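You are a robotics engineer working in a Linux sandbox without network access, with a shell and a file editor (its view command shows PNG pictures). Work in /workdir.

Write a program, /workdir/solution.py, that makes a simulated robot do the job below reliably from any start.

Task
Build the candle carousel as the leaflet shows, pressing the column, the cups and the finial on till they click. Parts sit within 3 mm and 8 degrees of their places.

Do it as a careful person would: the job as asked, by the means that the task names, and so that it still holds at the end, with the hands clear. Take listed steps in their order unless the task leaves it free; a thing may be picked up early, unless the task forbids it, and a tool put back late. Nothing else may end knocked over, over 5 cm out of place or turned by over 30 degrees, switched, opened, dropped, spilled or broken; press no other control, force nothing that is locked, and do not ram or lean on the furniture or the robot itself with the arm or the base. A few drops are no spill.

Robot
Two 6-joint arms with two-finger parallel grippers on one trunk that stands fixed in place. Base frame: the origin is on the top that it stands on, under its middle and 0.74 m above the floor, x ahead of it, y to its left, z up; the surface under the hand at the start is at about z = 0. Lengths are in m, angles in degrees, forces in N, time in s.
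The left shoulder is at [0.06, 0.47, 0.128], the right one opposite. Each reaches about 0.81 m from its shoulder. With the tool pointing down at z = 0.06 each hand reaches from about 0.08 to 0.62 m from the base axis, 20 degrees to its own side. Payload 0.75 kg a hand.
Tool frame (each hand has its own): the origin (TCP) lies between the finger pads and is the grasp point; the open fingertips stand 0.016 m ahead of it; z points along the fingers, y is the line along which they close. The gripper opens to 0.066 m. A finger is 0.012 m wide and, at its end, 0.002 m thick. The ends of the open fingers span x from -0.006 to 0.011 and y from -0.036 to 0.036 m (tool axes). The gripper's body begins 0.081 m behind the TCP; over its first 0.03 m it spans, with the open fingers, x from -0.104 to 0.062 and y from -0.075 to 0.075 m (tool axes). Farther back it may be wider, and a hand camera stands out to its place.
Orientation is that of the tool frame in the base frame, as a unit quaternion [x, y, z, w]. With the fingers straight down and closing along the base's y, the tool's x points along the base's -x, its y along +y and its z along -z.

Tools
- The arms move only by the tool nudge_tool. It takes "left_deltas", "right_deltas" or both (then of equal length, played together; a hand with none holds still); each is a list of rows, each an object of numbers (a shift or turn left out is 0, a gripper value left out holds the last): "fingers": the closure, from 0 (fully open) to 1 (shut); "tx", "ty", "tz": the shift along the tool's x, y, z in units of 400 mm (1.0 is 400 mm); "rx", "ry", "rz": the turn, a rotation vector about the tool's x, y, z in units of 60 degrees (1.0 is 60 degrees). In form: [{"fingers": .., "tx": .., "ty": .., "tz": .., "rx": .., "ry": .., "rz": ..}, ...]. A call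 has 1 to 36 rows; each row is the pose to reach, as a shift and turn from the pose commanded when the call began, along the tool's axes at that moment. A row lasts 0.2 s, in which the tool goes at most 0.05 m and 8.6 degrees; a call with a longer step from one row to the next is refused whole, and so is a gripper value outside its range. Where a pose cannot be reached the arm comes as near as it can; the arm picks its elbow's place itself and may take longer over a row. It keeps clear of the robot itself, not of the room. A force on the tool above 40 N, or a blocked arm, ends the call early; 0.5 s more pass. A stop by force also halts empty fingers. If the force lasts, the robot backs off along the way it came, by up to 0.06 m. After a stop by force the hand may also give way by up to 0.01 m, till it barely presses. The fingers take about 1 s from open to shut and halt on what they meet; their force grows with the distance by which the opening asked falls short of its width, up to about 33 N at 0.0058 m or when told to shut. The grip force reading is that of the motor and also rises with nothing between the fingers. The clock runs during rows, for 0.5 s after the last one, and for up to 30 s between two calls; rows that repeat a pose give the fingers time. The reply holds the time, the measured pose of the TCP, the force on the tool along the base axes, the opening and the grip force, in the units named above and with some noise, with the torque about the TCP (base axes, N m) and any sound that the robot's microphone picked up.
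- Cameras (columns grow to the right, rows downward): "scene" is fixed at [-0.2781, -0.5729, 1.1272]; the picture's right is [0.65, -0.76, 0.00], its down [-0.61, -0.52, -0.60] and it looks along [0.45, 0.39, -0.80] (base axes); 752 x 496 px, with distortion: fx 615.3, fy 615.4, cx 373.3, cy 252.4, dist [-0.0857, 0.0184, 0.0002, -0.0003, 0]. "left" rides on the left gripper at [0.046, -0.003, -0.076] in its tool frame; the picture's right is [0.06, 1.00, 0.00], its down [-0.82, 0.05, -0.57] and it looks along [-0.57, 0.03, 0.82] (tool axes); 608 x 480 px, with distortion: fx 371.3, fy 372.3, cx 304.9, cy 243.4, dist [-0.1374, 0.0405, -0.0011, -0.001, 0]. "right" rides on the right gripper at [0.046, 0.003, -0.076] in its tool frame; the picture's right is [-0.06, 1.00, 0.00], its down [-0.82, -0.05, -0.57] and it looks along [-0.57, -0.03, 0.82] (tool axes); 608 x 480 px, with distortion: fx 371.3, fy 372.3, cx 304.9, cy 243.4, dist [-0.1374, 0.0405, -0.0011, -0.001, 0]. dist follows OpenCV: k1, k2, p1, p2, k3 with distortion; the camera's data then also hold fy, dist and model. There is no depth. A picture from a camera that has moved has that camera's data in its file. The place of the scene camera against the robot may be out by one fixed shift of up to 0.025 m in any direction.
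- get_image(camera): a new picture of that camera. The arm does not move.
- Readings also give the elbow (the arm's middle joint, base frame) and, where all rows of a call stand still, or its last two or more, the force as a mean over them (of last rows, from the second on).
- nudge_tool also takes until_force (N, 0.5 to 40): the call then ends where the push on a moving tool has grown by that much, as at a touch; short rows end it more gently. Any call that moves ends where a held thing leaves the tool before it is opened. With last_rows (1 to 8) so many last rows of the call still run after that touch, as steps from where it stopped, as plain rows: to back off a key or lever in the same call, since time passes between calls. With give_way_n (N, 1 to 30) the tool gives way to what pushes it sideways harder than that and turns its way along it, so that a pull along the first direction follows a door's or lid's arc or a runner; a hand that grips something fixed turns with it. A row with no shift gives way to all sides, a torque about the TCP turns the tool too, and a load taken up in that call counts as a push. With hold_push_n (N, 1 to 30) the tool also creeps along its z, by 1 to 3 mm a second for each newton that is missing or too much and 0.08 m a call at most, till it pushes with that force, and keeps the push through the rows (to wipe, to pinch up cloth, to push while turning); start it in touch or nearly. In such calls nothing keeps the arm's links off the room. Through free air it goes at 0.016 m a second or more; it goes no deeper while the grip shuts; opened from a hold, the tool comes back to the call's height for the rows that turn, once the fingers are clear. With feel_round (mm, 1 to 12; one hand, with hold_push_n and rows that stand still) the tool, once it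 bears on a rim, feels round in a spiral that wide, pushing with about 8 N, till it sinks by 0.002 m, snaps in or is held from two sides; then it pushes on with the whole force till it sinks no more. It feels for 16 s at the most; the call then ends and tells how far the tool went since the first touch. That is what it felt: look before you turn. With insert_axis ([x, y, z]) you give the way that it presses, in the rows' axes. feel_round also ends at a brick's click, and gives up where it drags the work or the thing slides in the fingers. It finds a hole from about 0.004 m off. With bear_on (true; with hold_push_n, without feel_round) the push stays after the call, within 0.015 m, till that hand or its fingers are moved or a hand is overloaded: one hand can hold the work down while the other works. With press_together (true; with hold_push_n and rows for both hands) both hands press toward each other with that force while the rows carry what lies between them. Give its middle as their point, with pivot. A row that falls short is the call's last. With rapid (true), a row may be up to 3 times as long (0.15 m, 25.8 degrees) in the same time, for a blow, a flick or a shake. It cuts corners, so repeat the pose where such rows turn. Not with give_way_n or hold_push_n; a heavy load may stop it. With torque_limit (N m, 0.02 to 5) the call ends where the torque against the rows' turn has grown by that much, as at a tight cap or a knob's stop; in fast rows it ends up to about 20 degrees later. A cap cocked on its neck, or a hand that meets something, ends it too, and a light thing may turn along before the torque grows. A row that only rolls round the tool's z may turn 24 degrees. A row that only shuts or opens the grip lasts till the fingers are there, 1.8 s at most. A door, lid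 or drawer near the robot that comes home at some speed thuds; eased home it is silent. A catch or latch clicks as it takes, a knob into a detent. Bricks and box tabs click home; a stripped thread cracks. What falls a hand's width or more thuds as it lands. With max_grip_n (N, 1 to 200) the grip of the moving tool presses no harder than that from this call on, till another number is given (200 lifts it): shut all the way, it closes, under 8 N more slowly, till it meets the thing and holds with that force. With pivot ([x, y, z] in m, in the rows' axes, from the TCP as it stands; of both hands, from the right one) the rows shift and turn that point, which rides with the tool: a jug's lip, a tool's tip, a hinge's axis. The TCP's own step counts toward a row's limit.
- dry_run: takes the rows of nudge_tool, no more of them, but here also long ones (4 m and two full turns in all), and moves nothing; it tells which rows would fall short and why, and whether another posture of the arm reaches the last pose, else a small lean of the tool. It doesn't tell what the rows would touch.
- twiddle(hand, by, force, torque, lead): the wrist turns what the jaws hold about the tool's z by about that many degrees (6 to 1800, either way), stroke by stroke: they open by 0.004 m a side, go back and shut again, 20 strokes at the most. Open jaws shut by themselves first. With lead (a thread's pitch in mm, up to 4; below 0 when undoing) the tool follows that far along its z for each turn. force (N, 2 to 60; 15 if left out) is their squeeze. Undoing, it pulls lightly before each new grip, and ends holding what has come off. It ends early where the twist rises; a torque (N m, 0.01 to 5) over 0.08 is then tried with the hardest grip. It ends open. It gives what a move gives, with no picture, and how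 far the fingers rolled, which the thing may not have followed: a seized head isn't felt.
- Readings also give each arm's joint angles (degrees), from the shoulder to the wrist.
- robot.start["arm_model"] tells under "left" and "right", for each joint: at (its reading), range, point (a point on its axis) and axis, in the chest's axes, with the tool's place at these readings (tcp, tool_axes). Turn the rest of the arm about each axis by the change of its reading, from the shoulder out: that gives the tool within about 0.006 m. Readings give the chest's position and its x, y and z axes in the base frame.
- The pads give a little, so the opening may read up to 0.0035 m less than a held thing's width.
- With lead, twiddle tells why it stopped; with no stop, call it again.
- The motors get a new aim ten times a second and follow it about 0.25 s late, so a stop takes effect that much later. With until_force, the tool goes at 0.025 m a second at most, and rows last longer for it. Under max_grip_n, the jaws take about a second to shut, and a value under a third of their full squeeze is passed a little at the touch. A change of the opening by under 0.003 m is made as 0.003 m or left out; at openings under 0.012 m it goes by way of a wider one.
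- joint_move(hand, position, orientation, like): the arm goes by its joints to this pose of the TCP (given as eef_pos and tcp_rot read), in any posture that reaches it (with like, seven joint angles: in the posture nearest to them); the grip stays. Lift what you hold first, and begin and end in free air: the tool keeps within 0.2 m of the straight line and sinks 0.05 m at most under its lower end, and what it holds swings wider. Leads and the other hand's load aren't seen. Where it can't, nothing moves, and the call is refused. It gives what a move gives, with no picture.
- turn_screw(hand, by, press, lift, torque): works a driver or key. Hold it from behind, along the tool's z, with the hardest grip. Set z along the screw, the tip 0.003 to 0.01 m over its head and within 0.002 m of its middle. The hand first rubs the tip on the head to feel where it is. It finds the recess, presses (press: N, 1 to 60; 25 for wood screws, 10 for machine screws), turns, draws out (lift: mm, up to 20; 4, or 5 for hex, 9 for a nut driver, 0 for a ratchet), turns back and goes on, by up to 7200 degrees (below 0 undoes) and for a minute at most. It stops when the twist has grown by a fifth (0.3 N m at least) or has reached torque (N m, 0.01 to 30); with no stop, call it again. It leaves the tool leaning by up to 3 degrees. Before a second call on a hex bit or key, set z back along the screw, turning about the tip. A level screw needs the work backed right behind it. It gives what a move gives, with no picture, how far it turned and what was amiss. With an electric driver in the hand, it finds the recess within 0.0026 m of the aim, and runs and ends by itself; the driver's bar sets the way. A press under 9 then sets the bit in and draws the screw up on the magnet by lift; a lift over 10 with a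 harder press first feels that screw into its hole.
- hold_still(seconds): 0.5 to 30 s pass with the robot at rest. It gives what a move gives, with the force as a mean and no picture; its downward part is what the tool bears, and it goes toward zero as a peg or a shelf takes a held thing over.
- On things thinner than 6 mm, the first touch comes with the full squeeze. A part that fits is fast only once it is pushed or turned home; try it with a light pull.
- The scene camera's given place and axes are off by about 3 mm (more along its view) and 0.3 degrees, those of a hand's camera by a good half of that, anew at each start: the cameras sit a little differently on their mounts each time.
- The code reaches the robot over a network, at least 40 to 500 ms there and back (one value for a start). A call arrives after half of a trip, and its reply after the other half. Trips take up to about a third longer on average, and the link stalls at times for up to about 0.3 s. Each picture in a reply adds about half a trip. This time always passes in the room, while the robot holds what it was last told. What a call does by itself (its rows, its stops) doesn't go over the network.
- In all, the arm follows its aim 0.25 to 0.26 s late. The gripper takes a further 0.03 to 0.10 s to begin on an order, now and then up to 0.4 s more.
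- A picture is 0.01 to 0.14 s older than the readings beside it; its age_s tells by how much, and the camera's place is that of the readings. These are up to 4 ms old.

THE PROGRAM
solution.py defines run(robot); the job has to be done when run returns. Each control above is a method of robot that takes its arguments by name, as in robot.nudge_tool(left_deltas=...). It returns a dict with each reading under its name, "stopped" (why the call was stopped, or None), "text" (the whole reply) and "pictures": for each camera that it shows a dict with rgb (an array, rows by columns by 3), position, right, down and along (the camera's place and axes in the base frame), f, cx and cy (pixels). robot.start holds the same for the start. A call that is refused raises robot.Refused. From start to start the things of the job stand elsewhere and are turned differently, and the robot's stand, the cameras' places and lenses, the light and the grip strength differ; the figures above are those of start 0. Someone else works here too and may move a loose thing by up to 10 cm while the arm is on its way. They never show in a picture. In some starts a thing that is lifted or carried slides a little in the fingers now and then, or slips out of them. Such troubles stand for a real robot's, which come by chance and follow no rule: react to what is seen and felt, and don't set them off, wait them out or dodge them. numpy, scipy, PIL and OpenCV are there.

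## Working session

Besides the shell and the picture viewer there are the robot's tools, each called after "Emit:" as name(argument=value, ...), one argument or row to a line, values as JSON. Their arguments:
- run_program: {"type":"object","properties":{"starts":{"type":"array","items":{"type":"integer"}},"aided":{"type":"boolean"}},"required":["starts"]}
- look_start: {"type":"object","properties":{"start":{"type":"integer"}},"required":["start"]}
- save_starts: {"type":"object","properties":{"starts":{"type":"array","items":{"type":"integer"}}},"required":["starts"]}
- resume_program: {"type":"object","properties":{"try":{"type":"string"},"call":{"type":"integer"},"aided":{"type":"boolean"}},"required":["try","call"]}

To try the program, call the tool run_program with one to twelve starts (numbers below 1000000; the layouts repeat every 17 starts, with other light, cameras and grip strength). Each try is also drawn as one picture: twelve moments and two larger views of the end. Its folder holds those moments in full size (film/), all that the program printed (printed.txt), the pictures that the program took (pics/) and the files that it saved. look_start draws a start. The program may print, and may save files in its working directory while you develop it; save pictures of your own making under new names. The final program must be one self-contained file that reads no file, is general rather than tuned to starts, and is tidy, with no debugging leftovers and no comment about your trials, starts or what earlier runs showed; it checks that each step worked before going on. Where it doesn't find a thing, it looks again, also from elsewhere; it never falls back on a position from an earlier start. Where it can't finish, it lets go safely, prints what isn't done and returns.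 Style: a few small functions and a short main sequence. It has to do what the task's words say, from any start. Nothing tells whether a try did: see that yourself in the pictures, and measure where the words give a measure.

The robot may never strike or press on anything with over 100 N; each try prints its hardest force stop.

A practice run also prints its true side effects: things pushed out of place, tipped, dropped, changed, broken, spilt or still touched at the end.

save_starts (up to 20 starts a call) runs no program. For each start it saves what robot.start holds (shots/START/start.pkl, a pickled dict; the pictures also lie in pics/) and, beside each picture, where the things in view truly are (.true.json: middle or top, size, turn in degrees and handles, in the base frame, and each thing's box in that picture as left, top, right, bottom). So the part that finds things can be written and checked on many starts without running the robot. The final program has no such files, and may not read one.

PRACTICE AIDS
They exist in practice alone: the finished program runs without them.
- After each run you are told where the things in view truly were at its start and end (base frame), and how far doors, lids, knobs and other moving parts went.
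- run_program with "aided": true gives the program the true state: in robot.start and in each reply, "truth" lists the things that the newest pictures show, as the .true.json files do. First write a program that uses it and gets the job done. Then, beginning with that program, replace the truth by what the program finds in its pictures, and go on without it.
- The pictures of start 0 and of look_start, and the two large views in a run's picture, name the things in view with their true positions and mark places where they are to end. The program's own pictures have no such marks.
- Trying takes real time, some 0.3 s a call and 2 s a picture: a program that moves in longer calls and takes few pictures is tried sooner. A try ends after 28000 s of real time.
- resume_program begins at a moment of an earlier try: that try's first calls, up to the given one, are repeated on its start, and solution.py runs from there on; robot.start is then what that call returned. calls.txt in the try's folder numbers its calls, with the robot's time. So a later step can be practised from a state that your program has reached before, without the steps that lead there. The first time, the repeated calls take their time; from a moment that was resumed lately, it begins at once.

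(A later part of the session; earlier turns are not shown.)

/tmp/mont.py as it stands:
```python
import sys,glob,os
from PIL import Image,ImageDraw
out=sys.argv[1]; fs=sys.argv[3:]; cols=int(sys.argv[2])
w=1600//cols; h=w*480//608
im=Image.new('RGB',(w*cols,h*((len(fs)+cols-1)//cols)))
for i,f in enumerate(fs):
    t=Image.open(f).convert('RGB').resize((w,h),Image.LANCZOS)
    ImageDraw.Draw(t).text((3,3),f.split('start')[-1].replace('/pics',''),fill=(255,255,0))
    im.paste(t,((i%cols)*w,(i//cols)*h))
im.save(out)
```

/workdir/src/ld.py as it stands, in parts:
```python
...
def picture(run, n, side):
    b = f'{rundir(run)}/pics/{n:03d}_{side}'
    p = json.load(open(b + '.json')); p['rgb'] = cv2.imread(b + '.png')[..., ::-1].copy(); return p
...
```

View /tmp/g481.png

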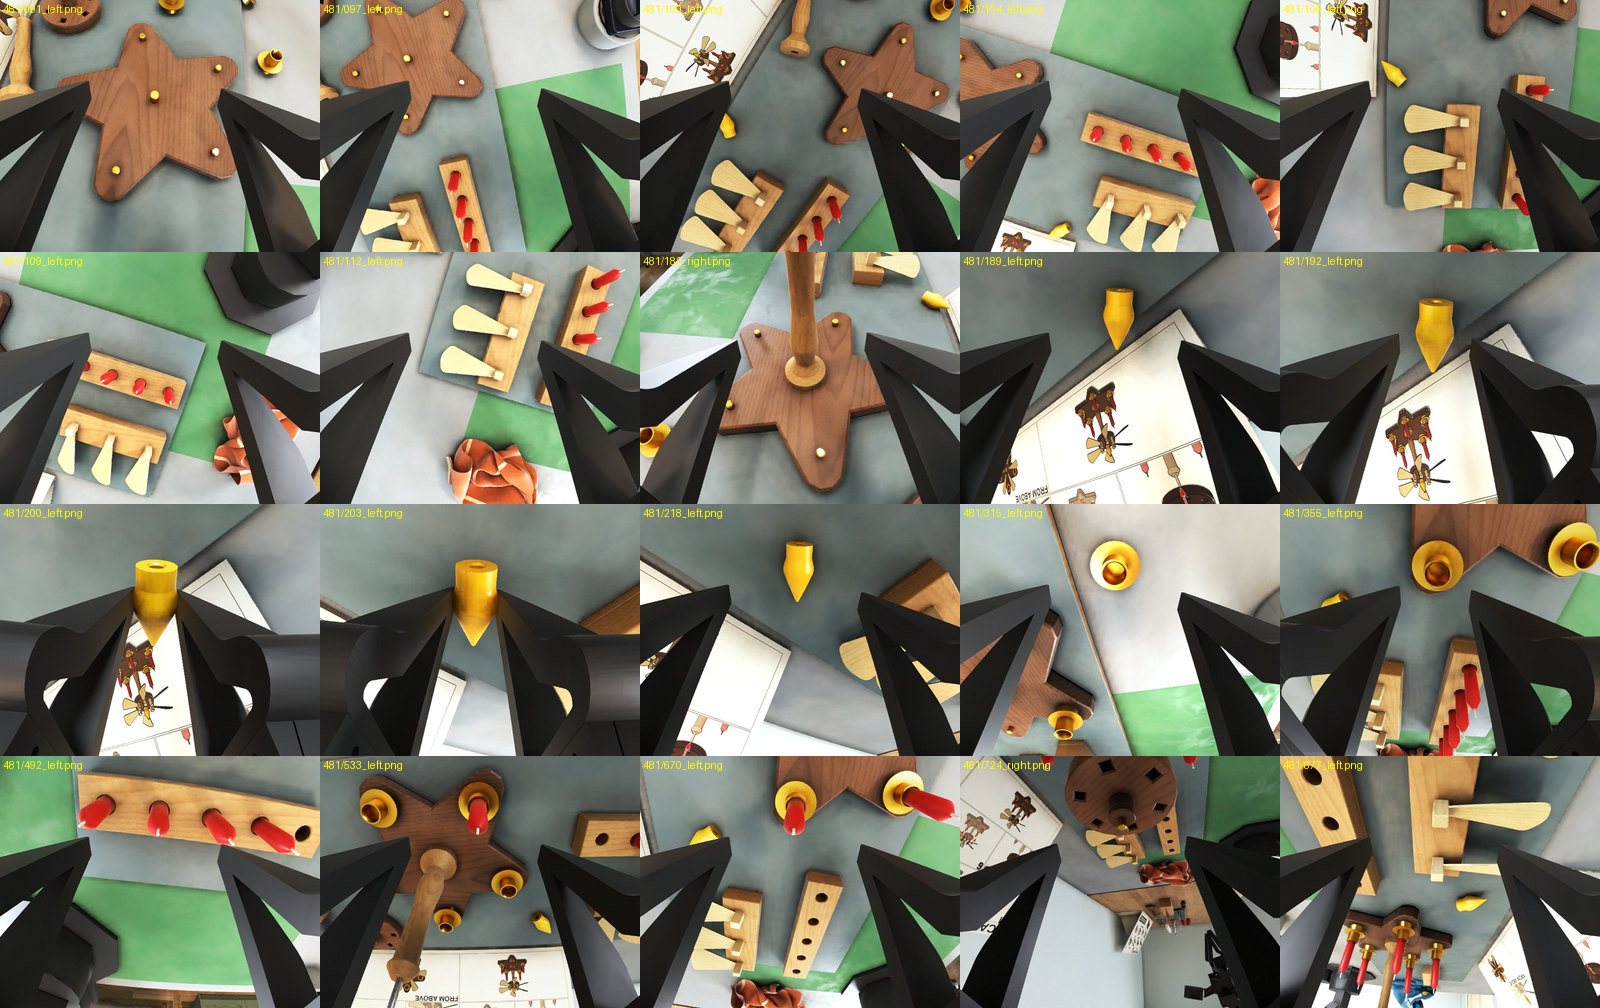

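```bash
cd /workdir; ls src dev | head -120; cat src/mk.py src/mk2.py; wc -l harness.py; ls -t src/*.py dev/*.py | head -12
```

```text
dev:
base0.py
base1.py
base2.py
cal1.py
cal2.py
cal3.py
cal4.py
cal5.py
dat.py
e1.py
e2.py
e3.py
e4.py
e5.py
f1.py
g1.py
g2.py
g3.py
kin.py
sheet.py
sil.py
views.pkl

src:
bak25
dbg.py
dr.py
e1.py
ed.py
fin.py
ld.py
ls1.py
mk.py
mk2.py
p1.py
p2.py
p2a.py
p3.py
p3_old.py
p4.py
p5.py
p5_old.py
p5_v2.py
p6.py
p6_v2.py
p7.py
pk.py
plot.py
t1.py
t10.py
t11.py
t12.py
t13.py
t14.py
t15.py
t16.py
t17.py
t18.py
t19.py
t2.py
t20.py
t21.py
t22.py
t23.py
t24.py
t25.py
t26.py
t27.py
t28.py
t29.py
t3.py
t30.py
t31.py
t32.py
t33.py
t34.py
t35.py
t36.py
t37.py
t38.py
t39.py
t4.py
t40.py
t41.py
t42.py
t43.py
t44.py
t45.py
t46.py
t47.py
t48.py
t49.py
t5.py
t50.py
t51.py
t52.py
t53.py
t54.py
t55.py
t56.py
t57.py
t58.py
t59.py
t6.py
t60.py
t61.py
t62.py
t63.py
t64.py
t65.py
t66.py
t67.py
t68.py
t69.py
t7.py
t70.py
t71.py
t72.py
t8.py
import sys,pickle
from ld import *
s=''.join(open(f'/workdir/src/{n}.py').read() for n in ['p1','p2','p3','p4','p5','p6','p7','dbg',sys.argv[1]])
if len(sys.argv)>2:
    d=[e[2] for e in loadlog(sys.argv[2]) if e[1]=='checkpoint' and e[0]==int(sys.argv[3])][0]
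    d=with_slots(full(),sys.argv[2],d)
    s=s.replace('RESUME = None','RESUME = '+repr(pickle.dumps(d)),1)
open('/workdir/solution.py','w').write(s); compile(s,'s','exec')
import sys,pickle
from ld import *
m=full()
s=''.join(open(f'/workdir/src/{n}.py').read() for n in ['p1','p2','p3','p4','p5','p6','p7','dbg','x3'])
d=[e[2] for e in loadlog('035_start471') if e[1]=='checkpoint'][0]
seats=sum(m.leaflet_steps(m.Part(m.STAR,np.eye(4))),[])
d['built']=[(i,p.offset) for i,p in enumerate(seats[:-2])]
d['loose']=[]; d['busy']='left'; d['setback']=True; d['stumbles']=1
for a in d['arms']: a['aim_known']=False
s=s.replace('RESUME = None','RESUME = '+repr(pickle.dumps(d)),1)
s=s.replace("RESUME = None\n    elif","RESUME = None; [setattr(a,'aim',a.ideal_aim(a.joints())) for a in shop.arms]\n    elif")
s=s.replace('PATIENCE = 10','PATIENCE = %s'%sys.argv[1])
open('/workdir/solution.py','w').write(s); compile(s,'s','exec')
1961 harness.py
src/t72.py
src/p5.py
src/p7.py
src/t71.py
src/x11.py
src/t70.py
src/p6.py
src/t69.py
src/mk2.py
src/t68.py
src/t67.py
src/x10.py
```

```bash
cd /workdir/src; cat p6.py
```

```text
# --------------------------------------------------------- looking closely

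NEAR_REACHES = (16, 10, 6, 4, 3, 2, 2)          # how far edges are sought in close views, pixels, round by round
HOST_SPREAD = {STAR: (3, 3, 1, 0.1, 0.1, 2), CUP: (0.7, 0.7, 0.3, 0.5, 0.5, 0),
               COLUMN: (0.5, 0.5, 0.5, 1, 1, 0), HUB: (1.5, 1.5, 1.5, 2, 2, 10), SLOT: (3, 3, 0.5, 0, 0, 1)}


def open_wide(arm, relief):
    """Opens the fingers as far as there is room, for a better view."""
    for opening in (0.066, 0.054, 0.044):
        if relief.admits(arm, arm.joints(), opening, 3 * TIGHT)[0]:
            return arm.set_opening(opening)


def refit(shop, part, views):
    """Updates a loose part's pose from close by; it counts as missing if the last picture lacks it."""
    screens = shop.pieces([part])
    pose, _, _ = fit_pose(views, part.kind, part.pose, FAMILIAR, NEAR_REACHES, screens)
    _, share, _ = fit_pose(views[-1:], part.kind, pose, FAMILIAR, (3, 2), screens)
    say("refit", part.kind.name, f"{share:.2f}", (pose - part.pose)[:3, 3] / MM, show(pose), draw=(views[-1], part.kind, pose))
    if share < 0.55:
        shop.loose.remove(part)
        raise Setback(f"a {part.kind.name} is not where it was")
    part.pose = loose_part(part.kind, pose).pose


def refit_host(shop, host, views):
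    """Updates the pose of a built part together with all that rides on it."""
    fan = shop.steps[3][0]
    group = [part for part in shop.built + shop.slots if part.rides_on(host) and part.rides_on(fan) == (host is fan)]
    frame, fits = host.pose, []
    for swing in sorted(range(-180, 180, 12), key=abs) if host.kind is HUB else (0,):
        start = frame @ turn("z", swing) @ inv(frame)
        change, share, shown = fit_outlines(views, [(part.kind, start @ part.pose) for part in group], frame,
                                            HOST_SPREAD[host.kind], NEAR_REACHES[1:], shop.pieces(group), 3)
        fits.append((share - abs(swing) / 2000, shown, change @ start @ host.pose))
        if share > 0.62:
            break
    share, shown, pose = max(fits, key=lambda fit: fit[0])
    say("host", host.kind.name, f"{share:.2f} {shown:.2f}", (pose - host.pose)[:3, 3] / MM, show(pose), len(fits), draw=(views[-1], host.kind, pose))
    if share < 0.45 and shown > 0.05:
        raise Setback(f"the {host.kind.name} is not where it was")
    host.pose = pose


def squared(kind, held):
    """The pose in the hand that a part takes when the pads close on it."""
    axis = held[:3, 2]
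    swing = np.cross(axis, axis * [1, 0, 1] / norm(axis[::2]))
    centre = apply(held, apply(inv(held), [PAD]) * [0, 0, 1])[0]
    held = shift(*centre * [1, 0, 1]) @ motion(np.r_[0, 0, 0, np.degrees(swing)]) @ shift(*-centre) @ held
    return held @ turn("z", wrap(heading(held[1, :2]), 90)) if kind is VANE else held


def has_load(arm):
    return arm.read("opening") > HANDLING[arm.load.kind].width - 7 * MM


def check_hold(arm):
    """Measures how the load lies in the hand; gives the picture with the load masked."""
    kind = arm.load.kind
    if not has_load(arm):
        raise Setback(f"the {kind.name} is not in the hand")
    view, fits, held = arm.look(), [], squared(kind, arm.load.pose)
    tool = view.pose @ inv(arm.lens())
    frame = tool @ shift(*PAD) @ turn("y", np.degrees(np.arctan2(held[0, 2], held[2, 2])))
    for slide, swing in itertools.product((0, -5, 5, -10, 10, 16, -16, 22), (0, 12, -12, 25, -25)):
        pose = frame @ shift(z=slide * MM) @ turn("y", swing) @ inv(frame) @ tool @ held
        spread = (1.5, 0.2, 1.5, 0.7, 3, 1 if kind.period else 0)
        change, share, shown = fit_outlines([view], [(kind, pose)], frame, spread, NEAR_REACHES)
        fits.append((share * min(1, 1.1 * shown / fits[0][1]) - 0.12 if fits else share, shown + 0.01, change @ pose))
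        if fits[-1][0] > 0.75:
            break
    share, _, pose = max(fits, key=lambda fit: fit[0])
    say("hold", kind.name, f"{share:.2f} {len(fits)} open {arm.read('opening')}", (inv(tool) @ pose - held)[:3, 3] / MM, rotation_vector(inv(tool) @ pose @ inv(held)), draw=(view, kind, pose))
    arm.load.pose, arm.hold_known = inv(tool) @ pose, bool(share > 0.35)
    for piece in placed(pose, kind.pieces):
        view.hide(piece)
    return view


def sits_in(seat, pose, leeway):
    off = inv(seat.pose) @ pose
    return norm(off[:3, 3]) < leeway and tilt(off) < 10


def examine(shop, seat, views, leeway):
    """Notes whether a part sits in this seat, lies there amiss or is not there."""
    screens = shop.pieces([seat])
    pose, share, shown = fit_pose(views, seat.kind, seat.pose, FAMILIAR, NEAR_REACHES, screens)
    say("examine", seat.kind.name, f"{share:.2f} {shown:.2f}", (inv(seat.pose) @ pose)[:3, 3] / MM, f"{tilt(inv(seat.pose) @ pose):.1f}", draw=(views[-1], seat.kind, pose))
    there = share > (0.4 if seat in shop.built else 0.62)
    amiss = HANDLING[seat.kind].clicks or not sits_in(seat, pose, leeway)
    if shown > 0.2 and seat in shop.built and (not there or (amiss and share > 0.62)):
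        shop.built.remove(seat)
    if shown > 0.2 and there and shop.missing(seat.kind) and seat not in shop.built:
        shop.loose.append(loose_part(seat.kind, pose)) if amiss else shop.built.append(seat)


# ------------------------------------------------------- taking and fitting

CAPTURE = 1.6 * MM      # how far a peg may be off its hole
OVERSHOOT = 7 * MM      # how far the hand may pass its goal before the part is taken to have slid in it
DRIFT = 2 * MM          # how far the hand may stray after the touch before the part is taken to tip over in it
HARDEST_PUSH = 33       # newtons
FORK, FORK_OPENING = np.array([0.0028, 0, 0.006]), 0.013    # where the finial's tip lies between pressing fingers


def nearest_grip(part, tool, grip):
    """The tool pose for a grip, turned about a round part's axis to lie nearest to the given one."""
    tools = part.pose @ turn("z", np.arange(0, 360, part.kind.period or 1)) @ grip
    return tools[norm(rotation_vector(inv(tool) @ tools), axis=1).argmin()]


def close_in(arm, tool):
    arm.settle(tool @ shift(z=-0.017), within=1.5 * MM)
    arm.glide(tool @ shift(z=-0.003), 0.25)
    arm.settle(tool, within=0.8 * MM)
    if norm((arm.tool() - tool)[:3, 3]) > 4 * MM:
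        raise Setback(f"the {arm.side} hand does not get to its place")


def open_round(arm, relief, kind, joints):
    """Opens the fingers enough for a part, less generously where room is short."""
    opening = HANDLING[kind].width + SLACK
    arm.set_opening(opening if relief.admits(arm, joints, opening, 0)[0] else opening - SLACK / 2)


def foot_share(arm):
    """How much of the outline of the load's lower end the camera sees."""
    view, kind = check_hold(arm), arm.load.kind
    pose = view.pose @ inv(arm.lens()) @ arm.load.pose
    points, normals = outline(view, placed(pose, kind.pieces))
    foot = apply(inv(pose), points)[:, 2] < kind.corners[:, 2].min() + 0.012
    _, strengths = find_edges(view, view.likeness(kind), points[foot], normals[foot], 0, 3)
    return np.mean(strengths > 2.5)


def take(shop, arm, part, grip):
    """Picks a loose part up; if it sticks in its rack and lifts that too, both are set down again."""
    tool, relief = part.pose @ grip, shop.relief([part], part.floor())
    travel(arm, shop.relief(), arm.solve(tool @ shift(z=-STAND_OFF)))
    open_wide(arm, relief)
    views = [arm.look()]
    refit(shop, part, views)
    open_round(arm, relief, part.kind, arm.solve(tool))
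    arm.glide(nearest_grip(part, tool, grip) @ shift(z=-0.022))
    refit(shop, part, views + [arm.look()])
    tool = nearest_grip(part, tool, grip)
    close_in(arm, tool)
    say("grasp err", (inv(tool) @ arm.tool())[:3, 3] / MM, arm.read("wrist_force"), arm.joints())
    shop.loose.remove(part)
    arm.load, arm.clicked = Part(part.kind, squared(part.kind, inv(arm.tool()) @ part.pose)), False
    arm.set_opening(0)
    arm.glide(shift(z=LIFT) @ tool, 0.25)
    if part.is_racked() and foot_share(arm) < 0.4:
        arm.glide(tool, 0.15)
        let_go(arm, relief)
        raise Setback(f"a {part.kind.name} sticks in its rack")


def withdraw(arm):
    """Draws the hand back along its fingers, as far as the arm lets it."""
    tools = np.array([arm.tool() @ shift(z=-share * STAND_OFF) for share in np.linspace(1, 0.3, 8)])
    arm.glide(tools[in_range(arm.solve(tools), 2).argmax()], 0.3)


def let_go(arm, relief):
    kind, arm.load = arm.load.kind, None
    open_round(arm, relief, kind, arm.joints())
    withdraw(arm)


def best_place(shop, arm, places):
    """The first of these places that the arm can bring its load to, with the handiest turn about its axis."""
    for place in places:
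        costs, spins = placing_costs(shop, arm, place)
        if np.isfinite(costs.min()):
            return place, spins[costs.argmin()]
    raise Setback(f"the {arm.load.kind.name} cannot be set down as it is held")


def spy_on_host(shop, arm, seat, tool, view):
    """Moves to where the camera sees the seat and its host past the fingers and the load."""
    steps = shop.dice.uniform([-70, -90, -90, 0, -35, 0], [20, 90, 20, 0, 15, 0], (600, 6)) * shop.dice.random((600, 1))
    tools = np.array([tool @ motion(step * [MM, MM, MM, 1, 1, 1]) for step in steps])
    rim = apply(seat.pose, np.r_[ring(0.016, 0, 12), ring(0.004, HANDLING[seat.kind].entry, 12)])
    host, relief, joints, merit = seat.host.skin()[::5], shop.relief(), arm.solve(tools), -norm(steps, axis=1) / 400
    for index, camera in enumerate(tools @ arm.lens()):
        view.pose = camera
        merit[index] += 0.7 * view.shows(view.project(rim)).mean() + view.shows(view.project(host)).mean()
    merit[~in_range(joints, -6)] -= 0.5
    merit[~relief.admits(arm, joints, arm.read("opening"), ROOMY, arm.load)] = -np.inf
    if np.isinf(merit.max()):
        raise Setback(f"the seat of the {seat.kind.name} cannot be looked at")
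    travel(arm, relief, joints[merit.argmax()])


def sink(arm, how, tip, goal):
    """Lowers a point of the tool to the goal, steering while it is free and pressing where it is held up.

    Gives how far above the goal it ends, and where it first touched."""
    def gap():
        return apply(arm.tool(), [tip])[0] - goal

    plunge, height = arm.plunger(tip), gap()[2]
    depth, aside, force, touch, waits = 0, np.zeros(2), 0, None, 4
    while not arm.clicked and arm.read("wrist_force")[2] < HARDEST_PUSH and gap()[2] > -OVERSHOOT:
        held_up = depth - (height - gap()[2]) > 4.5 * MM
        if touch is None and (held_up or gap()[2] < how.entry - MM):
            touch = gap()[:2]
        drift = np.zeros(2) if touch is None else gap()[:2] - touch
        if touch is None:
            aside -= 0.7 * gap()[:2]
        elif how.clicks and norm(drift) > DRIFT:
            aside -= 0.5 * drift
        if held_up:
            force += 2.5
        elif touch is None and waits and gap()[2] < how.entry + 5 * MM and norm(gap()[:2]) > 0.7 * MM:
            waits -= 1
        else:
            depth += 2.5 * MM
        under_way = gap()[2] < how.inside and (how.clicks or gap()[2] > 1.5 * MM)
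        if force > how.pushes[bool(under_way)] or norm(drift) > 2.5 * DRIFT:
            break
        plunge(depth, aside, force)
        say(f"  down {depth / MM:.1f} {force:.0f}", gap() / MM, arm.read("wrist_force"))
    end = gap()
    say("end", end / MM, arm.read("wrist_force")[2], arm.clicked)
    arm.relax()
    return end[2], end[:2] if touch is None else touch


def entry_pose(seat):
    """The pose in which a part is pushed into its seat; the hub tips toward a vane that bears on it."""
    if seat.kind is not VANE:
        return seat.pose
    return shift(*seat.pose[:3, 3]) @ turn("z", heading(seat.pose[:, 0])) @ turn("y", DROOP)


def insert(shop, arm, seat, spin):
    """Tries spot after spot round the seat, the likeliest first, till the load goes in."""
    def caught(spot):
        return np.exp(-(norm(spots - spot, axis=1) / CAPTURE) ** 4)

    how, foot = HANDLING[seat.kind], np.array([0, 0, seat.kind.corners[:, 2].min()])
    spots = np.mgrid[-4:4.1:0.5, -4:4.1:0.5].reshape(2, -1).T * MM
    sight = (seat.pose @ spin)[:2, :3] @ (foot - apply(inv(arm.load.pose), [CAMERA])[0]) / 0.11
    odds = np.exp(-norm(spots - 0.5 * np.outer(spots @ sight, sight) / max(sight @ sight, 1), axis=1) / (1.3 * MM))
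    for _ in range(7):
        arm.glide(shift(z=how.entry + 12 * MM) @ entry_pose(seat) @ spin @ inv(arm.load.pose), 0.25)
        view = check_hold(arm)
        if seat.host.kind is HUB:
            refit_host(shop, seat.host, [view])
        spot = max(spots, key=lambda spot: caught(spot) @ odds)
        pose, tip = entry_pose(seat) @ spin, apply(arm.load.pose, [foot])[0]
        goal = apply(seat.pose, [foot + [0, 0, how.entry]])[0] + [*spot, -how.entry]
        hover = shift(*goal + [0, 0, how.entry + 10 * MM] - apply(pose, [foot])[0]) @ pose
        joints = arm.reach(hover @ inv(arm.load.pose))
        if not (arm.hold_known and shop.relief().admits(arm, joints, arm.read("opening"), 0)[0]):
            raise Setback(f"the {seat.kind.name} has turned too far in the hand")
        arm.settle(hover @ inv(arm.load.pose), tip, MM)
        say("hover", spot / MM, (apply(arm.tool(), [tip])[0] - goal) / MM, arm.joints())
        height, touch = sink(arm, how, tip, goal)
        entered = -OVERSHOOT < height < how.inside
        say("touch", seat.kind.name, arm.clicked or entered and (not how.clicks or seat.kind is FINIAL), touch / MM)
        if arm.clicked if seat.kind in (COLUMN, CUP) else entered:
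            return
        odds *= 1 - (0.5 if entered else 0.93) * caught(spot + touch)
    raise Setback(f"the {seat.kind.name} does not go into its seat")


def fit(shop, arm, seat, spin, view):
    """Carries the load to a seat, puts it in, lets go and looks whether it sits there."""
    spy_on_host(shop, arm, seat, shift(z=LIFT) @ seat.pose @ spin @ inv(arm.load.pose), view)
    views = [check_hold(arm)]
    if seat.host.kind in (CUP, COLUMN):
        refit_host(shop, shop.star, views)
    refit_host(shop, seat.host, views)
    travel(arm, shop.relief(), arm.reach(shift(z=LIFT) @ seat.pose @ spin @ inv(arm.load.pose)))
    insert(shop, arm, seat, spin)
    if seat not in sum(shop.steps, []) or (seat.kind is FINIAL and not arm.clicked):
        shop.loose.append(Part(seat.kind, seat.pose))
        return let_go(arm, shop.relief(shop.loose[-1:]))
    shop.built.append(seat)
    let_go(arm, shop.relief([seat]))
    open_wide(arm, shop.relief())
    views = [arm.look()]
    if seat.kind in (HUB, VANE):
        refit_host(shop, seat if seat.kind is HUB else seat.host, views)
    if not arm.clicked:
        examine(shop, seat, views, 5 * MM)
    if seat not in shop.built:
        raise Setback(f"the {seat.kind.name} did not stay in its seat")


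def lay_down(shop, arm, place, spin):
    """Sets the load down on the board and notes how it lies."""
    tool = place.pose @ spin @ inv(arm.load.pose)
    travel(arm, shop.relief(), arm.reach(shift(z=LIFT) @ tool))
    arm.glide(shift(z=12 * MM) @ tool, 0.25)
    check_hold(arm)
    sink(arm, Handling((), 0, (), 0, 0, (0, 0)), arm.load.middle(), place.middle())
    let_go(arm, shop.relief(floor=0))
    shop.loose.append(place)
    open_wide(arm, shop.relief())
    refit(shop, place, [arm.look()])


def places_as_held(shop, arm):
    """Places just over the free board for a load that is held too crookedly to be laid down in one of its ways."""
    for place in itertools.islice(resting_places(shop, arm.load), 100):
        tool = pointing_down(shop.dice.uniform(0, 360), shop.dice.uniform(-30, 30))
        lowest, middle = apply(tool, fingers_and(arm.load, 0))[:, 2].min(), apply(tool, [arm.load.middle()])[0]
        yield Part(place.kind, shift(*(place.middle() - middle)[:2], BOARD + 4 * MM - lowest) @ tool @ arm.load.pose)


def deliver(shop, arm, places):
    """Brings the load to the first of these places that it can go to, or else to any free place."""
    view, free = check_hold(arm), itertools.islice(resting_places(shop, arm.load), 200)
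    place, spin = best_place(shop, arm, itertools.chain(places * arm.hold_known, free, places_as_held(shop, arm)))
    say("to", show(place.pose), bool(place.host))
    fit(shop, arm, place, spin, view) if place.host else lay_down(shop, arm, place, spin)


def move(shop, part, place, number, grip):
    arm = shop.arms[number]
    say("MOVE", part.kind.name, arm.side, "from", show(part.pose), "to", show(place.pose), bool(place.host), "lean", round(np.degrees(np.arctan2(-grip[2, 0], -grip[2, 2]))))
    shop.use(arm)
    take(shop, arm, part, grip)
    deliver(shop, arm, [place] + shop.stands(part.kind))


def shove(shop, part):
    """Pushes a part along the table with shut fingers; whether that can be done or not, it is then sought anew."""
    arm, start, end = best_shove(shop, part)
    if not arm:
        return shop.loose.remove(part)
    say("SHOVE", part.kind.name, arm.side, show(part.pose), "tool", show(start), (end - start)[:3, 3] / MM)
    shop.use(arm)
    arm.set_opening(0)
    travel(arm, shop.relief(), arm.solve(start @ shift(z=-STAND_OFF)))
    arm.glide(start @ shift(z=-0.022))
    close_in(arm, start)
    shop.loose.remove(part)
    arm.glide(end, 0.15)
    withdraw(arm)


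def pull_out(shop, vane, arm, grip, held, end):
    """Carries a vane by its blade to a free place, where it is then sought anew."""
    say("PULL", arm.side, show(vane.pose), "tool", show(vane.pose @ grip), "to", show(end @ held))
    shop.use(arm)
    take(shop, arm, vane, grip)
    arm.load.pose = held
    say("pulled", arm.read("opening"), draw=(arm.look(), VANE, arm.tool() @ arm.load.pose))
    travel(arm, shop.relief(), arm.reach(shift(z=LIFT) @ end))
    arm.glide(end, 0.25)
    say("laid", arm.read("opening"), arm.read("wrist_force"), draw=(arm.look(), VANE, arm.tool() @ arm.load.pose))
    let_go(arm, shop.relief(floor=0))


def press_finial(shop, finial, seat):
    """Presses the finial, which stands on its pin, till it clicks: the fingers bear on its cone like a fork."""
    leans = np.array([[0], [73], [-73], [66], [-66], [59], [-59]])
    forks = shift(z=0.034) @ pointing_down(np.arange(0, 360, 15), leans) @ shift(*-FORK)
    costs = np.array([awkwardness(arm, shop.relief([finial]), FINIAL, seat.pose @ forks) for arm in shop.arms])
    costs += np.minimum(abs(leans), 73 - abs(leans)) / 14 + shop.stumbles * shop.dice.random(costs.shape)
    if np.isinf(costs.min()):
        raise Setback("no hand can press the finial")
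    number, *best = np.unravel_index(costs.argmin(), costs.shape)
    arm, fork = shop.arms[number], seat.pose @ forks[tuple(best)]
    say("PRESS", arm.side, leans[best[0]], costs.min(), show(fork))
    shop.use(arm)
    travel(arm, shop.relief(), arm.solve(fork @ shift(z=-STAND_OFF)))
    open_wide(arm, shop.relief())
    refit(shop, finial, [arm.look()])
    if not sits_in(seat, finial.pose, 8 * MM):
        raise Setback("the finial does not stand on its pin")
    fork, arm.clicked = shift(*(finial.pose - seat.pose)[:2, 3]) @ fork, False
    arm.glide(shift(z=0.022) @ fork, 0.25)
    arm.settle(shift(z=0.02) @ fork, FORK, MM)
    arm.set_opening(FORK_OPENING)
    with contextlib.suppress(Setback):
        sink(arm, Handling((), 0, (), 0.006, 0, (45, 45)), FORK, apply(fork, [FORK])[0])
    if arm.clicked:
        shop.loose.remove(finial)
        shop.built.append(seat)
    arm.set_opening(HANDLING[FINIAL].width + SLACK)
    withdraw(arm)
    if not arm.clicked:
        raise Setback("the finial does not click")


def turn_fan(shop, hub, angle):
    """Turns the hub, by sixty degrees at the most, with a vane that lies loosely between the fingers."""
    axis, options, play = shift(*hub.pose[:3, 3]), [], np.sign(angle) * 9
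    arc = axis @ turn("z", np.linspace(0, np.clip(angle, -60, 60) + play, 8)) @ inv(axis)
    astride = grips(VANE)[0][:, 0, ::2][grips(VANE)[1][:, ::2] < UNFIT]
    vanes = [part for part in shop.built if part.host is hub]
    for vane, arm in itertools.product(vanes, [arm for arm in shop.arms if not arm.load]):
        tools = arc[:, None] @ vane.pose @ astride
        joints, relief = arm.solve(tools), shop.relief(vanes)
        costs = awkwardness(arm, shop.relief([vane]), VANE, tools[0]) + awkwardness(arm, relief, VANE, tools[-1])
        costs[~(in_range(joints).all(0) & (abs(np.diff(joints, axis=0)).max((0, 2)) < 25))] = np.inf
        options.append((costs.min(), arm, vane, astride[costs.argmin()]))
    cost, arm, vane, grip = min(options, key=lambda option: option[0], default=[np.inf] * 4)
    if np.isinf(cost):
        raise Setback("no hand can turn the hub")
    say("TURN", angle, cost, arm.side, show(vane.pose))
    shop.use(arm)
    travel(arm, shop.relief(), arm.solve(vane.pose @ grip @ shift(z=-STAND_OFF)))
    open_wide(arm, shop.relief())
    refit_host(shop, hub, [arm.look()])
    arm.set_opening(0.022)
    arm.glide(vane.pose @ grip @ shift(z=-0.022))
    close_in(arm, vane.pose @ grip)
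    arc = arc[:2 + np.cumprod(in_range(arm.solve(arc[2:] @ vane.pose @ grip @ shift(z=-STAND_OFF)))).sum()]
    arm.follow(arm.reach(arc[1:] @ vane.pose @ grip), 0.25, rest=1)
    hub.pose = arc[-1] @ hub.pose @ turn("z", -play)
    withdraw(arm)
    open_wide(arm, shop.relief())
    refit_host(shop, hub, [arm.look()])
```

```bash
cd /workdir/src; cat ld.py dbg.py x3.py; echo ------; cat t72.py; echo -----; cat x11.py; echo; grep -n "FINIAL" p1.py p2.py p3.py | head; grep -n "class Relief" -A62 p4.py p3.py | cut -d- -f3- | head -90
```

```text
import pickle, json, glob, sys, cv2, numpy as np, types
sys.path.insert(0,'/workdir/dev')
from sheet import sheet
np.set_printoptions(precision=2, suppress=True, linewidth=220)
def lib(*names):
    m = types.ModuleType("lib"); sys.modules["lib"] = m; exec(compile(''.join(open(f'/workdir/src/{n}.py').read() for n in names), 'lib', 'exec'), m.__dict__); return m
def rundir(run): return sorted(glob.glob(f'/workdir/runs/{run}*'))[0]
def loadlog(run): return pickle.load(open(rundir(run) + '/log.pkl', 'rb'))
def picture(run, n, side):
    b = f'{rundir(run)}/pics/{n:03d}_{side}'
    p = json.load(open(b + '.json')); p['rgb'] = cv2.imread(b + '.png')[..., ::-1].copy(); return p
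JAWS = {}
for k, x in {('start0','left'):(0.05,0.55,0.04),('start0','right'):(1.46,0,0.58)}.items(): JAWS[k]=np.eye(4); JAWS[k][:3,3]=np.array(x)/1000
def views(run, m):
    """Rebuilds the logged views with the poses that the run had."""
    L = loadlog(run); files = sorted((f for f in glob.glob(rundir(run) + '/pics/*.png') if not f.split('/')[-1].startswith('000')), key=lambda f: int(f.split('/')[-1].split('_')[0]))
    recs = [e for e in L if e[1] == 'view']; files = files[len(files) - len(recs):]
    class Lazy:
        def __len__(s): return len(recs)
        def n(s, n): return s[[e[0] for e in recs].index(n)]
        def info(s): return [(e[0], e[2].get('tag')) for e in recs]
        def __getitem__(s, k):
            n, _, d, _ = recs[k]; f = files[k]
            p = json.load(open(f[:-4] + '.json')); p['rgb'] = cv2.imread(f)[..., ::-1].copy()
            a = m.Arm.__new__(m.Arm); a.side = d['side']; a.sign = -1 if a.side == 'left' else 1
            a.shoulder = m.shift(0.06, -0.47 * a.sign, 0.128); a.mount = d['mount']; a.errors = d['errors']; a.jaws = d.get('jaws', JAWS.get((run.split('_')[1], a.side), np.eye(4))); a.reply = {a.side + '_opening': d['opening'], a.side + '_eef_pos': [0, 0, 0], a.side + '_tcp_rot': [0, 0, 0, 1]}; a.zero = np.zeros(3)
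            v = m.View(p, a); v.arm = a; v.n = n; v.d = d; v.picture = p; return v
    return Lazy()
def truths(run):
    seen={}
    for e in loadlog(run):
        if e[1]=='get_image':
            for t in e[3].get('truth') or []: seen[(t['name'],tuple(t['centre']))]=t
    return list(seen.values())
RUNS=['008_start103']+['009_start%d'%s for s in (206,224,242,260,278,296,314,332)]
def overlay(m,v,kind,pose,im=None,col=(0,80,255)):
    im=v.rgb.copy() if im is None else im
    for P in (kind.pieces,kind.bright,kind.dark):
        for u in v.project(m.outline(v,m.placed(pose,P),4)[0]): cv2.circle(im,(int(u[0]*8),int(u[1]*8)),6,col,-1,cv2.LINE_AA,3)
    return im
def zoom(m,v,items,centre,half,out=300):
    uv=v.project(np.array(centre)); r=half/np.linalg.norm(np.array(centre)-v.pose[:3,3])*v.focal; s=out/2/r
    A=np.array([[s,0,out/2-s*uv[0]],[0,s,out/2-s*uv[1]]]); im=cv2.warpAffine(v.rgb,A,(out,out),flags=cv2.INTER_CUBIC)
    for kind,pose in items:
        for P in (kind.pieces,kind.bright,kind.dark):
            U=v.project(m.outline(v,m.placed(pose,P),max(1.5,6/s))[0])
            for u,ok in zip(U@A[:,:2].T+A[:,2],v.shows(U)):
                if abs(u).max()<5000: cv2.circle(im,(int(u[0]*8),int(u[1]*8)),7,(0,80,255) if ok else (120,120,160),-1,cv2.LINE_AA,3)
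    return im
def toframe(m,r):
    import re
    s=[t for t in truths(r) if t['name']=='star base'][0]['centre']; s=np.array([s[0]-.01,s[1],.012])
    l=open(rundir(r)+'/say.txt').readline(); p=np.array(re.search(r'\] \[(.*?)\]',l).group(1).split(),float)/1000; yaw=float(re.search(r'yaw (\S+)',l).group(1))
    return m.shift(*p)@m.turn('z',yaw)@m.shift(*-s)
def state(m,run,n,start=0):
    class R: pass
    R.start=pickle.load(open('/workdir/shots/0/start.pkl','rb'))
    shop=m.Workshop(R); d=[e[2] for e in loadlog(run) if e[1]=='checkpoint' and e[0]==n][0]; m.restore(shop,with_slots(m,run,d)); return shop
def full():
    import os; os.chdir('/tmp')
    m=lib('p1','p2','p3','p4','p5','p6','p7','dbg'); m.say=lambda *a,**k:None; return m
def with_slots(m,run,d):
    if 'slots' not in d:
        first=[e[2] for e in loadlog(run) if e[1]=='checkpoint'][0]
        d['slots']=[p.pose for p in m.slots_under([m.Part(m.KINDS[k],p) for k,p in first['loose']])]
        for r in d['racks']: r[:,2]=np.minimum(r[:,2],.038)
    return d


# ---------------------------------------------------------------- dev only
import pickle, time, os, traceback, sys
np.set_printoptions(precision=1, suppress=True, linewidth=220)
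LOG = []
STATE = dict(n=0, t=0.0)
def say(*a, draw=None):
    open('say.txt', 'a').write(f"[{STATE['n']} {STATE['t']:.0f}s] " + ' '.join(map(str, a)) + '\n')
    if draw: LOG.append((draw[0].n, 'draw', dict(kind=draw[1].name, pose=draw[2].copy(), text=' '.join(map(str, a[:3]))), None))
def show(T):
    return f"{(T[:3,3]*1000).round(1)} t{tilt(T):.1f}@{heading(T[:,2]):.0f} y{heading(T[:,0]):.1f}"
class Spy:
    def __init__(s, robot):
        s.r = robot; s.start = robot.start
        if not {'left', 'right'} <= set(robot.start.get('pictures', {})):
            fake = dict(position=[0, 0, 0], right=[1, 0, 0], down=[0, 1, 0], along=[0, 0, 1])
            s.start = {**robot.hold_still(seconds=0.5), 'pictures': dict(left=fake, right=fake)}
        s.Refused = robot.Refused; s.truth = robot.start.get('truth')
    def __getattr__(s, name):
        def f(**kw):
            STATE['n'] += 1
            r = getattr(s.r, name)(**kw)
            if 'time' in r: STATE['t'] = r['time']
            if r.get('truth'): s.truth = r['truth']
            extra = [l for l in r['text'].split('\n') if l and not l.startswith(('time', 'left_', 'right_', 'chest', 'left joints', 'right joints', 'stops so far'))]
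            if name != 'get_image' and (extra or r['stopped']): say('NOTE', name, r['stopped'] or '', extra)
            LOG.append((STATE['n'], name, kw, {k: v for k, v in r.items() if k not in ('pictures', 'text', 'arm_model')}))
            return r
        return f
_look = Arm.look
def look(self):
    v = _look(self); v.n = STATE['n']
    LOG.append((STATE['n'], 'view', dict(side=self.side, pose=v.pose.copy(), given=v.given, errors=self.errors.copy(), mount=self.mount, jaws=self.jaws, tool=self.tool(), opening=self.read('opening'), tag=STATE.get('tag')), None))
    return v
Arm.look = look
_send = Arm.send
def send(self, *a, **k):
    _send(self, *a, **k)
    LOG.append((STATE['n'], 'sent', dict(side=self.side, aim=self.aim.copy(), q=self.joints(), ideal=self.ideal_aim(self.joints()), by=sys._getframe(1).f_code.co_name), None))
Arm.send = send
def save(): pickle.dump(LOG, open('log.pkl', 'wb'))
def checkpoint(shop):
    seats = sum(shop.steps, [])
    d = dict(arms=[{k: v for k, v in a.__dict__.items() if k not in ('robot', 'reply', 'load')} for a in shop.arms], kit=shop.kit, racks=shop.racks, slots=[p.pose for p in shop.slots],
             loose=[(p.kind.name, p.pose) for p in shop.loose], star=shop.star.pose, busy=shop.busy and shop.busy.side,
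             built=[(i, p.offset) for i, p in enumerate(seats) if p in shop.built], n=STATE['n'], t=STATE['t'],
             loads=[a.load and (a.load.kind.name, a.load.pose) for a in shop.arms], stumbles=shop.stumbles)
    LOG.append((STATE['n'], 'checkpoint', pickle.loads(pickle.dumps(d)), None)); say('checkpoint'); save()
KINDS = {k.name: k for k in (STAR, SLOT, COLUMN, CUP, CANDLE, HUB, VANE, FINIAL)}
def restore(shop, d):
    for a, s, l in zip(shop.arms, d['arms'], d.get('loads', [None, None])): a.__dict__.update(s); a.rising = a.rising.astype(bool); a.load = l and Part(KINDS[l[0]], l[1])
    if 'jaws' not in d['arms'][0]: shop.arms[0].jaws = shift(0.00005, 0.00055, 0); shop.arms[1].jaws = shift(0.00146, 0, 0.00058)
    shop.slots = [Part(SLOT, p) for p in d.get('slots', [])]
    shop.kit, shop.racks = d['kit'], d['racks']; shop.star.pose = d['star']; shop.built = [shop.star]
    shop.loose = [Part(KINDS[k], p) for k, p in d['loose']]; shop.busy = {a.side: a for a in shop.arms}.get(d['busy'])
    STATE['n'] = d['n'] + 1; seats = sum(shop.steps, []); shop.stumbles = d.get('stumbles', 0); STATE['skip'] = not d.get('setback')
    for i, off in d['built']: seats[i].offset = seats[i].offset if seats[i].kind is VANE else off; shop.built.append(seats[i])
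RESUME = None
_run, _take_stock = run, take_stock
def take_stock(shop):
    global RESUME
    if RESUME: restore(shop, pickle.loads(RESUME)); RESUME = None
    elif shop.built: checkpoint(shop); LOG[-1][2]['setback'] = True
    if not STATE.pop('skip', False): _take_stock(shop); checkpoint(shop)
def run(robot):
    try: _run(Spy(robot))
    except Exception: say(traceback.format_exc()[-900:]); print('CRASH')
    finally: save()
------
from ld import *
m=full(); m.say=lambda *a,**k:print(*a)
shop=state(m,'039_start452',930); V=views('039_start452',m); vs=[V.n(937),V.n(943)]
print(m.show(shop.steps[3][0].pose))
shop.look=lambda *a,**k: vs.pop(0)
m.inspect(shop); print(len(shop.built))
-----
RESUME = None
_take_stock, _next_move, _advance = take_stock, next_move, advance
LEFT = dict(drop=1, pulls=3)
class Enough(Exception): pass
def take_stock(shop):
    global RESUME
    if RESUME: restore(shop, pickle.loads(RESUME)); RESUME = None
    elif shop.built: checkpoint(shop); LOG[-1][2]['setback'] = True
    if not STATE.pop('skip', False): _take_stock(shop); checkpoint(shop)
def advance(shop, seats):
    if seats[0].kind is not VANE: raise Enough
    _advance(shop, seats)
def next_move(shop, seats):
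    lying = [p for p in shop.loose if p.kind is VANE and not p.is_racked()]
    if lying and LEFT['pulls']:
        LEFT['pulls'] -= 1
        return None
    if LEFT['drop']:
        LEFT['drop'] = 0
        part, place, number, grip = _next_move(shop, seats)
        arm = shop.arms[number]; shop.use(arm); take(shop, arm, part, grip)
        goal = arm.reach(shift(z=LIFT) @ place.pose @ grip)
        arm.follow = lambda path, **k: Arm.follow(arm, path[:max(1, int(SHARE * len(path)))])
        try: travel(arm, shop.relief(), goal)
        finally: del arm.follow
        say('DROP', show(arm.tool() @ arm.load.pose)); arm.set_opening(0.025)
        raise Setback('dropped')
    return _next_move(shop, seats)
SHARE = 0.7
def run(robot):
    try:
        robot = Spy(robot); shop, troubles = Workshop(robot), (Setback, robot.Refused)
        try:
            while shop.stumbles < 9:
                try: take_stock(shop); build(shop); break
                except troubles as trouble: say('SETBACK', trouble); print(trouble); shop.stumbles += 1
            print('GIVEN UP')
        except Enough: print('vanes done')
    except Exception: say(traceback.format_exc()[-900:]); print('CRASH')
    finally: save()

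p2.py:98:FINIAL = Kind("finial", (41, 62, 0.5, 1, 0.5), lathe((0, 8.9), (9.1, 9), (16.1, 11), (20.4, 10.7), (43.3, 1.2)),
p4.py:13:class Relief:
    """Height maps of what stands on the table, without the fan and with it, in cells of one millimetre."""

    CORNER, CELLS, FAN = np.array([0, -0.7]), np.array([750, 1400]), 0.175

    def __init__(self, pieces, floor, leaflet):
        slope = 1.9 * (np.arange(self.CELLS[0]) * MM - leaflet)
        self.heights = np.full((2, *self.CELLS[::-1]), floor, np.float32)
        posts = [ring(radius, height, 12) + [x, y, 0] for x, y, radius, height in
                 [(0.02, 0, 0.06, 1), (0.06, 0.47, 0.1, 0.17), (0.06, -0.47, 0.1, 0.17)]]
        for piece in sorted(pieces + posts, key=lambda piece: piece[:, 2].max()):
            outline = cv2.convexHull(((piece[:, :2] - self.CORNER) / MM).round().astype(np.int32))
            for heights in self.heights[int(piece[:, 2].min() > self.FAN):]:
                cv2.fillConvexPoly(heights, outline, float(max(piece[:, 2].max(), floor)))
        self.heights = np.maximum(self.heights, slope.astype(np.float32))
        self.grown = {}

    def under(self, points, margin):
        if margin not in self.grown:
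            kernel = np.ones((2 * round(margin / MM) + 1,) * 2)
            self.grown[margin] = np.array([cv2.dilate(heights, kernel) for heights in self.heights])
        x, y = np.moveaxis(np.clip((points[..., :2] - self.CORNER) / MM + 0.5, 0, self.CELLS - 1).astype(int), -1, 0)
        return self.grown[margin][(points[..., 2] > self.FAN - margin).astype(int), y, x]

    def clears(self, points, margin):
        return np.all(points[..., 2] > self.under(points, margin) + margin, -1)

    def admits(self, arm, joints, opening, margin=ROOMY, load=None):
        """Which of these joint angles are within range and keep the arm and its load off everything."""
        joints = np.atleast_2d(joints)
        free = in_range(joints) & (wrist_ahead(joints) > 0.05)
        frames = arm.frames(joints[free])
        free[free] = (self.clears(apply(frames[:, -1], fingers_and(load, opening)), margin)
                      & self.clears(apply(frames[:, -1], HAND_SKIN), min(ROOMY, 2.5 * margin))
                      & self.clears(apply(frames[:, 2], FOREARM_SKIN), ROOMY))
        return free


def joint_effort(joints, other):
    return norm((joints - other) * [2, 2, 1.5, 1, 1, 0.6], axis=-1)


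def travel(arm, relief, goal):
    """Moves to joint angles, straight if it can, else by raised detours; from a cramped place, by a quick way out."""
    arm.resume_aim()
    start, opening, dice = np.clip(arm.joints(), *JOINT_RANGE), arm.read("opening"), np.random.default_rng(0)
    routes, load = [np.array([start, goal])], arm.load
    for size in np.linspace(2, 35, 250):
        detours = start + np.outer(np.sort(dice.random(2)), goal - start)
        detours += size * (dice.normal(0, 0.5, (2, 6)) * [0.5, 1, 1, 1, 1, 1] - [0, 0.7, 0, 0, 0, 0])
        routes.append(np.vstack([start, np.clip(detours, *JOINT_RANGE), goal]))
    for margin, escape in [(2 * ROOMY, 0), (ROOMY, 0), (TIGHT, 0), (TIGHT, 5), (TIGHT, 15)]:
        for route in routes:
            path = subdivide(route, 1.5)
            heights, gone = arm.frames(path)[:, -1, 2, 3], joint_effort(path, start)
            ends = np.minimum(gone - escape, joint_effort(path, goal)) < 8
            if (heights.min() > min(heights[0] - 0.005, heights[-1] - 0.005, 0.12)
                    and relief.admits(arm, path[~ends][::4], opening, margin, load).all()
                    and relief.admits(arm, path[~ends], opening, margin, load).all()
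                    and relief.admits(arm, path[ends & (gone > escape)][:-1], opening, TIGHT, load).all()):
                return arm.follow(path[1:], rest=1)
    raise Setback(f"the {arm.side} arm has no free way")
```

```bash
cd /workdir/src; sed -n 85,99p p2.py; grep -n "^def \|^class " p1.py p3.py p4.py | cut -c1-170; grep -n "class View" -A22 p3.py; grep -n "FINGER\b\|FINGER =\|HAND_SKIN =\|ROOMY, \|TIGHT =" p*.py | grep -v _old | grep -v _v2 | head; python - <<'E'
from ld import *
P=picture('042_start481',1048,'left'); print({k:v for k,v in P.items() if k!='rgb'})
E
```

```text
CUP = Kind("cup", (15, 65, 0.55, 1, 0.2),
           lathe((0, 12.1), (12, 12.1)) + lathe((12, 19), (13.4, 19)) + lathe((13.4, 9.9), (29, 9.9)),
           dark=[patch(8.4, 29)], rests=lying(0, 60), tumbles=lying(0, 60, 120, 180))
CANDLE = Kind("candle", (-12, 9, 0.5, 1, 0.25), lathe((0, 7), (62, 7), (70, 2)), lathe((70, 1), (78, 1)),
              rests=((0, 0, 0.008),), tumbles=lying(90, 0))
HUB = Kind("hub", WALNUT, lathe((0, 41.7), (17, 41.7)) + lathe((17, 9), (34, 9)), lathe((34, 3), (42, 3)),
           bright=[patch(3, 42)], dark=[apply(hole, PEG_HOLE) for hole in HUB_HOLES], period=60,
           tumbles=lying(0, 147), teeters=lying(35, 70))
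VANE = Kind("vane", (38, 65, 0.15, 0.52, 0.6),
            [box((-5.6, 5.6), (-5.6, 5.6), (0, 23.1)), apply(shift(z=0.0076) @ turn("x", 30), BLADE)],
            [box((-3.25, 3.25), (-3.25, 3.25), (-16, 0))], period=360, rests=((0, 0, 0.011),),
            tumbles=((90, 100, 0), (90, -100, 0)), teeters=((146, 71, 0), (118, 90, 0), (35, -100, 0)))
SLOT = Kind("rack slot", VANE.colour, [PEG_HOLE], dark=[PEG_HOLE], period=90)
FINIAL = Kind("finial", (41, 62, 0.5, 1, 0.5), lathe((0, 8.9), (9.1, 9), (16.1, 11), (20.4, 10.7), (43.3, 1.2)),
              rests=lying(82.6), tumbles=lying(82.6, 0, 112.5))
p1.py:21:class Setback(Exception):
p1.py:27:def turn(axis, degrees):
p1.py:36:def shift(x=0.0, y=0.0, z=0.0):
p1.py:42:def motion(six):
p1.py:49:def rotation_vector(pose):
p1.py:53:def apply(pose, points):
p1.py:57:def placed(pose, pieces):
p1.py:61:def heading(vector):
p1.py:65:def wrap(angle, period=360):
p1.py:69:def tilt(pose):
p1.py:73:def ring(radius, z, count, first=0):
p1.py:78:def pointing_down(azimuth, lean):
p1.py:94:def link_frames(sign, joints):
p1.py:103:def joint_angles(sign, tool):
p1.py:118:def joint_axes(sign, frames):
p1.py:122:def jacobian(sign, frames, point):
p1.py:127:def weight_torque(sign, joints):
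p1.py:135:def in_range(joints, leeway=0):
p1.py:139:def wrist_ahead(joints):
p1.py:145:def subdivide(waypoints, step):
p1.py:150:def camera_pose(picture):
p1.py:156:class Arm:
p3.py:10:class View:
p3.py:80:def pin_spots(view):
p3.py:99:def fingertip_offset(views):
p3.py:112:def sample(image, pixels):
p3.py:117:def outline(view, pieces, gap=3.0):
p3.py:141:def find_edges(view, likeness, points, normals, polarity, reach):
p3.py:154:def edge_clues(view, members, screens, reach):
p3.py:170:def fit_outlines(views, members, frame, spread, reaches, screens=(), mark_weight=1):
p3.py:199:def fit_pose(views, kind, pose, spread, reaches=(8, 5, 3, 2, 2), screens=()):
p3.py:206:def at_rest(kind, rest, yaw):
p3.py:213:def guesses(view, kind, rests, floor):
p3.py:239:def distinct(kind, scored, alike=-2):
p3.py:249:def sightings(view, kind, rests, floor=0.009):
p3.py:259:def confirmed(views, kind, found):
p4.py:9:def fingers_and(load, opening):
p4.py:13:class Relief:
p4.py:51:def joint_effort(joints, other):
p4.py:55:def travel(arm, relief, goal):
p4.py:77:def viewpoints(arm, point, distance, azimuths, slants):
p4.py:85:def look_at(arm, relief, point, distance, skip=0):
p4.py:99:def match_pins(view, spots, yaw):
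p4.py:115:def fit_calibration(arms, views, matches, star):
p4.py:136:def spot_star(arms, relief):
p4.py:146:def varied_viewpoints(arm, relief, point, count, seed):
p4.py:157:def calibrate(arms, relief, seed):
10:class View:
11-    """A hand camera's picture, freed of lens distortion, with the camera's true pose."""
12-
13-    SIZE = np.array([656, 512])
14-
15-    def __init__(self, picture, arm):
16-        self.arm, self.given, self.read = arm, camera_pose(picture), arm.read_pose()
17-        self.pose, self.focal = arm.true_camera(self.given), picture["f"]
18-        lens = np.array([[self.focal, 0, picture["cx"]], [0, picture["fy"], picture["cy"]], [0, 0, 1]])
19-        ideal = np.array([[self.focal, 0, self.SIZE[0] / 2], [0, self.focal, self.SIZE[1] / 2], [0, 0, 1]])
20-        maps = cv2.initUndistortRectifyMap(lens, np.array(picture["dist"]), None, ideal, self.SIZE, cv2.CV_32FC1)
21-        self.rgb = cv2.remap(picture["rgb"], *maps, cv2.INTER_CUBIC, borderMode=cv2.BORDER_REPLICATE)
22-        self.clear = cv2.remap(np.ones(picture["rgb"].shape[:2], np.uint8), *maps, cv2.INTER_NEAREST)
23-        self.clear[cv2.erode(self.rgb.min(2), np.ones((9, 9))) > GLARE] = 0
24-        self.shades, self.likenesses = [0], {}
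25-        for finger in both_fingers(FINGER, arm.read("opening")):
26-            self.hide(apply(self.pose @ inv(arm.lens()), finger))
27-
28-    def colours(self, conversion):
29-        return cv2.cvtColor(cv2.GaussianBlur(self.rgb, (0, 0), 0.7).astype(np.float32) / 255, conversion)
30-
31-    @functools.cached_property
32-    def lab(self):
p2.py:28:FINGER = np.r_[box((-3, 8.5), (0, 2), (16,)), box((-22, 28), (2, 26), (-46,)), box((-17, 23), (2, 30), (-72,))]
p2.py:30:FINGER_SKIN = np.r_[FINGER, skin([FINGER], 5 * MM)]
p2.py:31:HAND_SKIN = skin([box((-18, 22), (-75, 75), (-98, -72)), box((-36, 18), (-25, 25), (-135, -85)),
p3.py:25:        for finger in both_fingers(FINGER, arm.read("opening")):
p4.py:6:ROOMY, TIGHT = 10 * MM, 2 * MM
p4.py:40:    def admits(self, arm, joints, opening, margin=ROOMY, load=None):
p4.py:46:                      & self.clears(apply(frames[:, -1], HAND_SKIN), min(ROOMY, 2.5 * margin))
p4.py:64:    for margin, escape in [(2 * ROOMY, 0), (ROOMY, 0), (TIGHT, 0), (TIGHT, 5), (TIGHT, 15)]:
p5.py:202:    points = apply(tool, np.concatenate(both_fingers(skin([FINGER], 2 * MM), HANDLING[kind].width + 3 * MM)))
p6.py:195:    merit[~relief.admits(arm, joints, arm.read("opening"), ROOMY, arm.load)] = -np.inf
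{'position': [0.4276, 0.2651, 0.3169], 'right': [-0.8314, -0.5539, 0.0447], 'down': [-0.5505, 0.8102, -0.201], 'along': [0.0751, -0.1918, -0.9786], 'f': 371.3, 'cx': 304.9, 'cy': 243.4, 'fy': 372.3, 'dist': [-0.1374, 0.0405, -0.0011, -0.001, 0], 'model': 'radial', 'age_s': 0.109}
```

```bash
cd /workdir; P=runs/042_start481/pics; python /tmp/mont.py /tmp/g481.png 3 $(for n in 1027_left 1048_left 1072_left 1076_left 1110_left 1163_right; do echo $P/$n.png; done)
```

```text
(no output)
```

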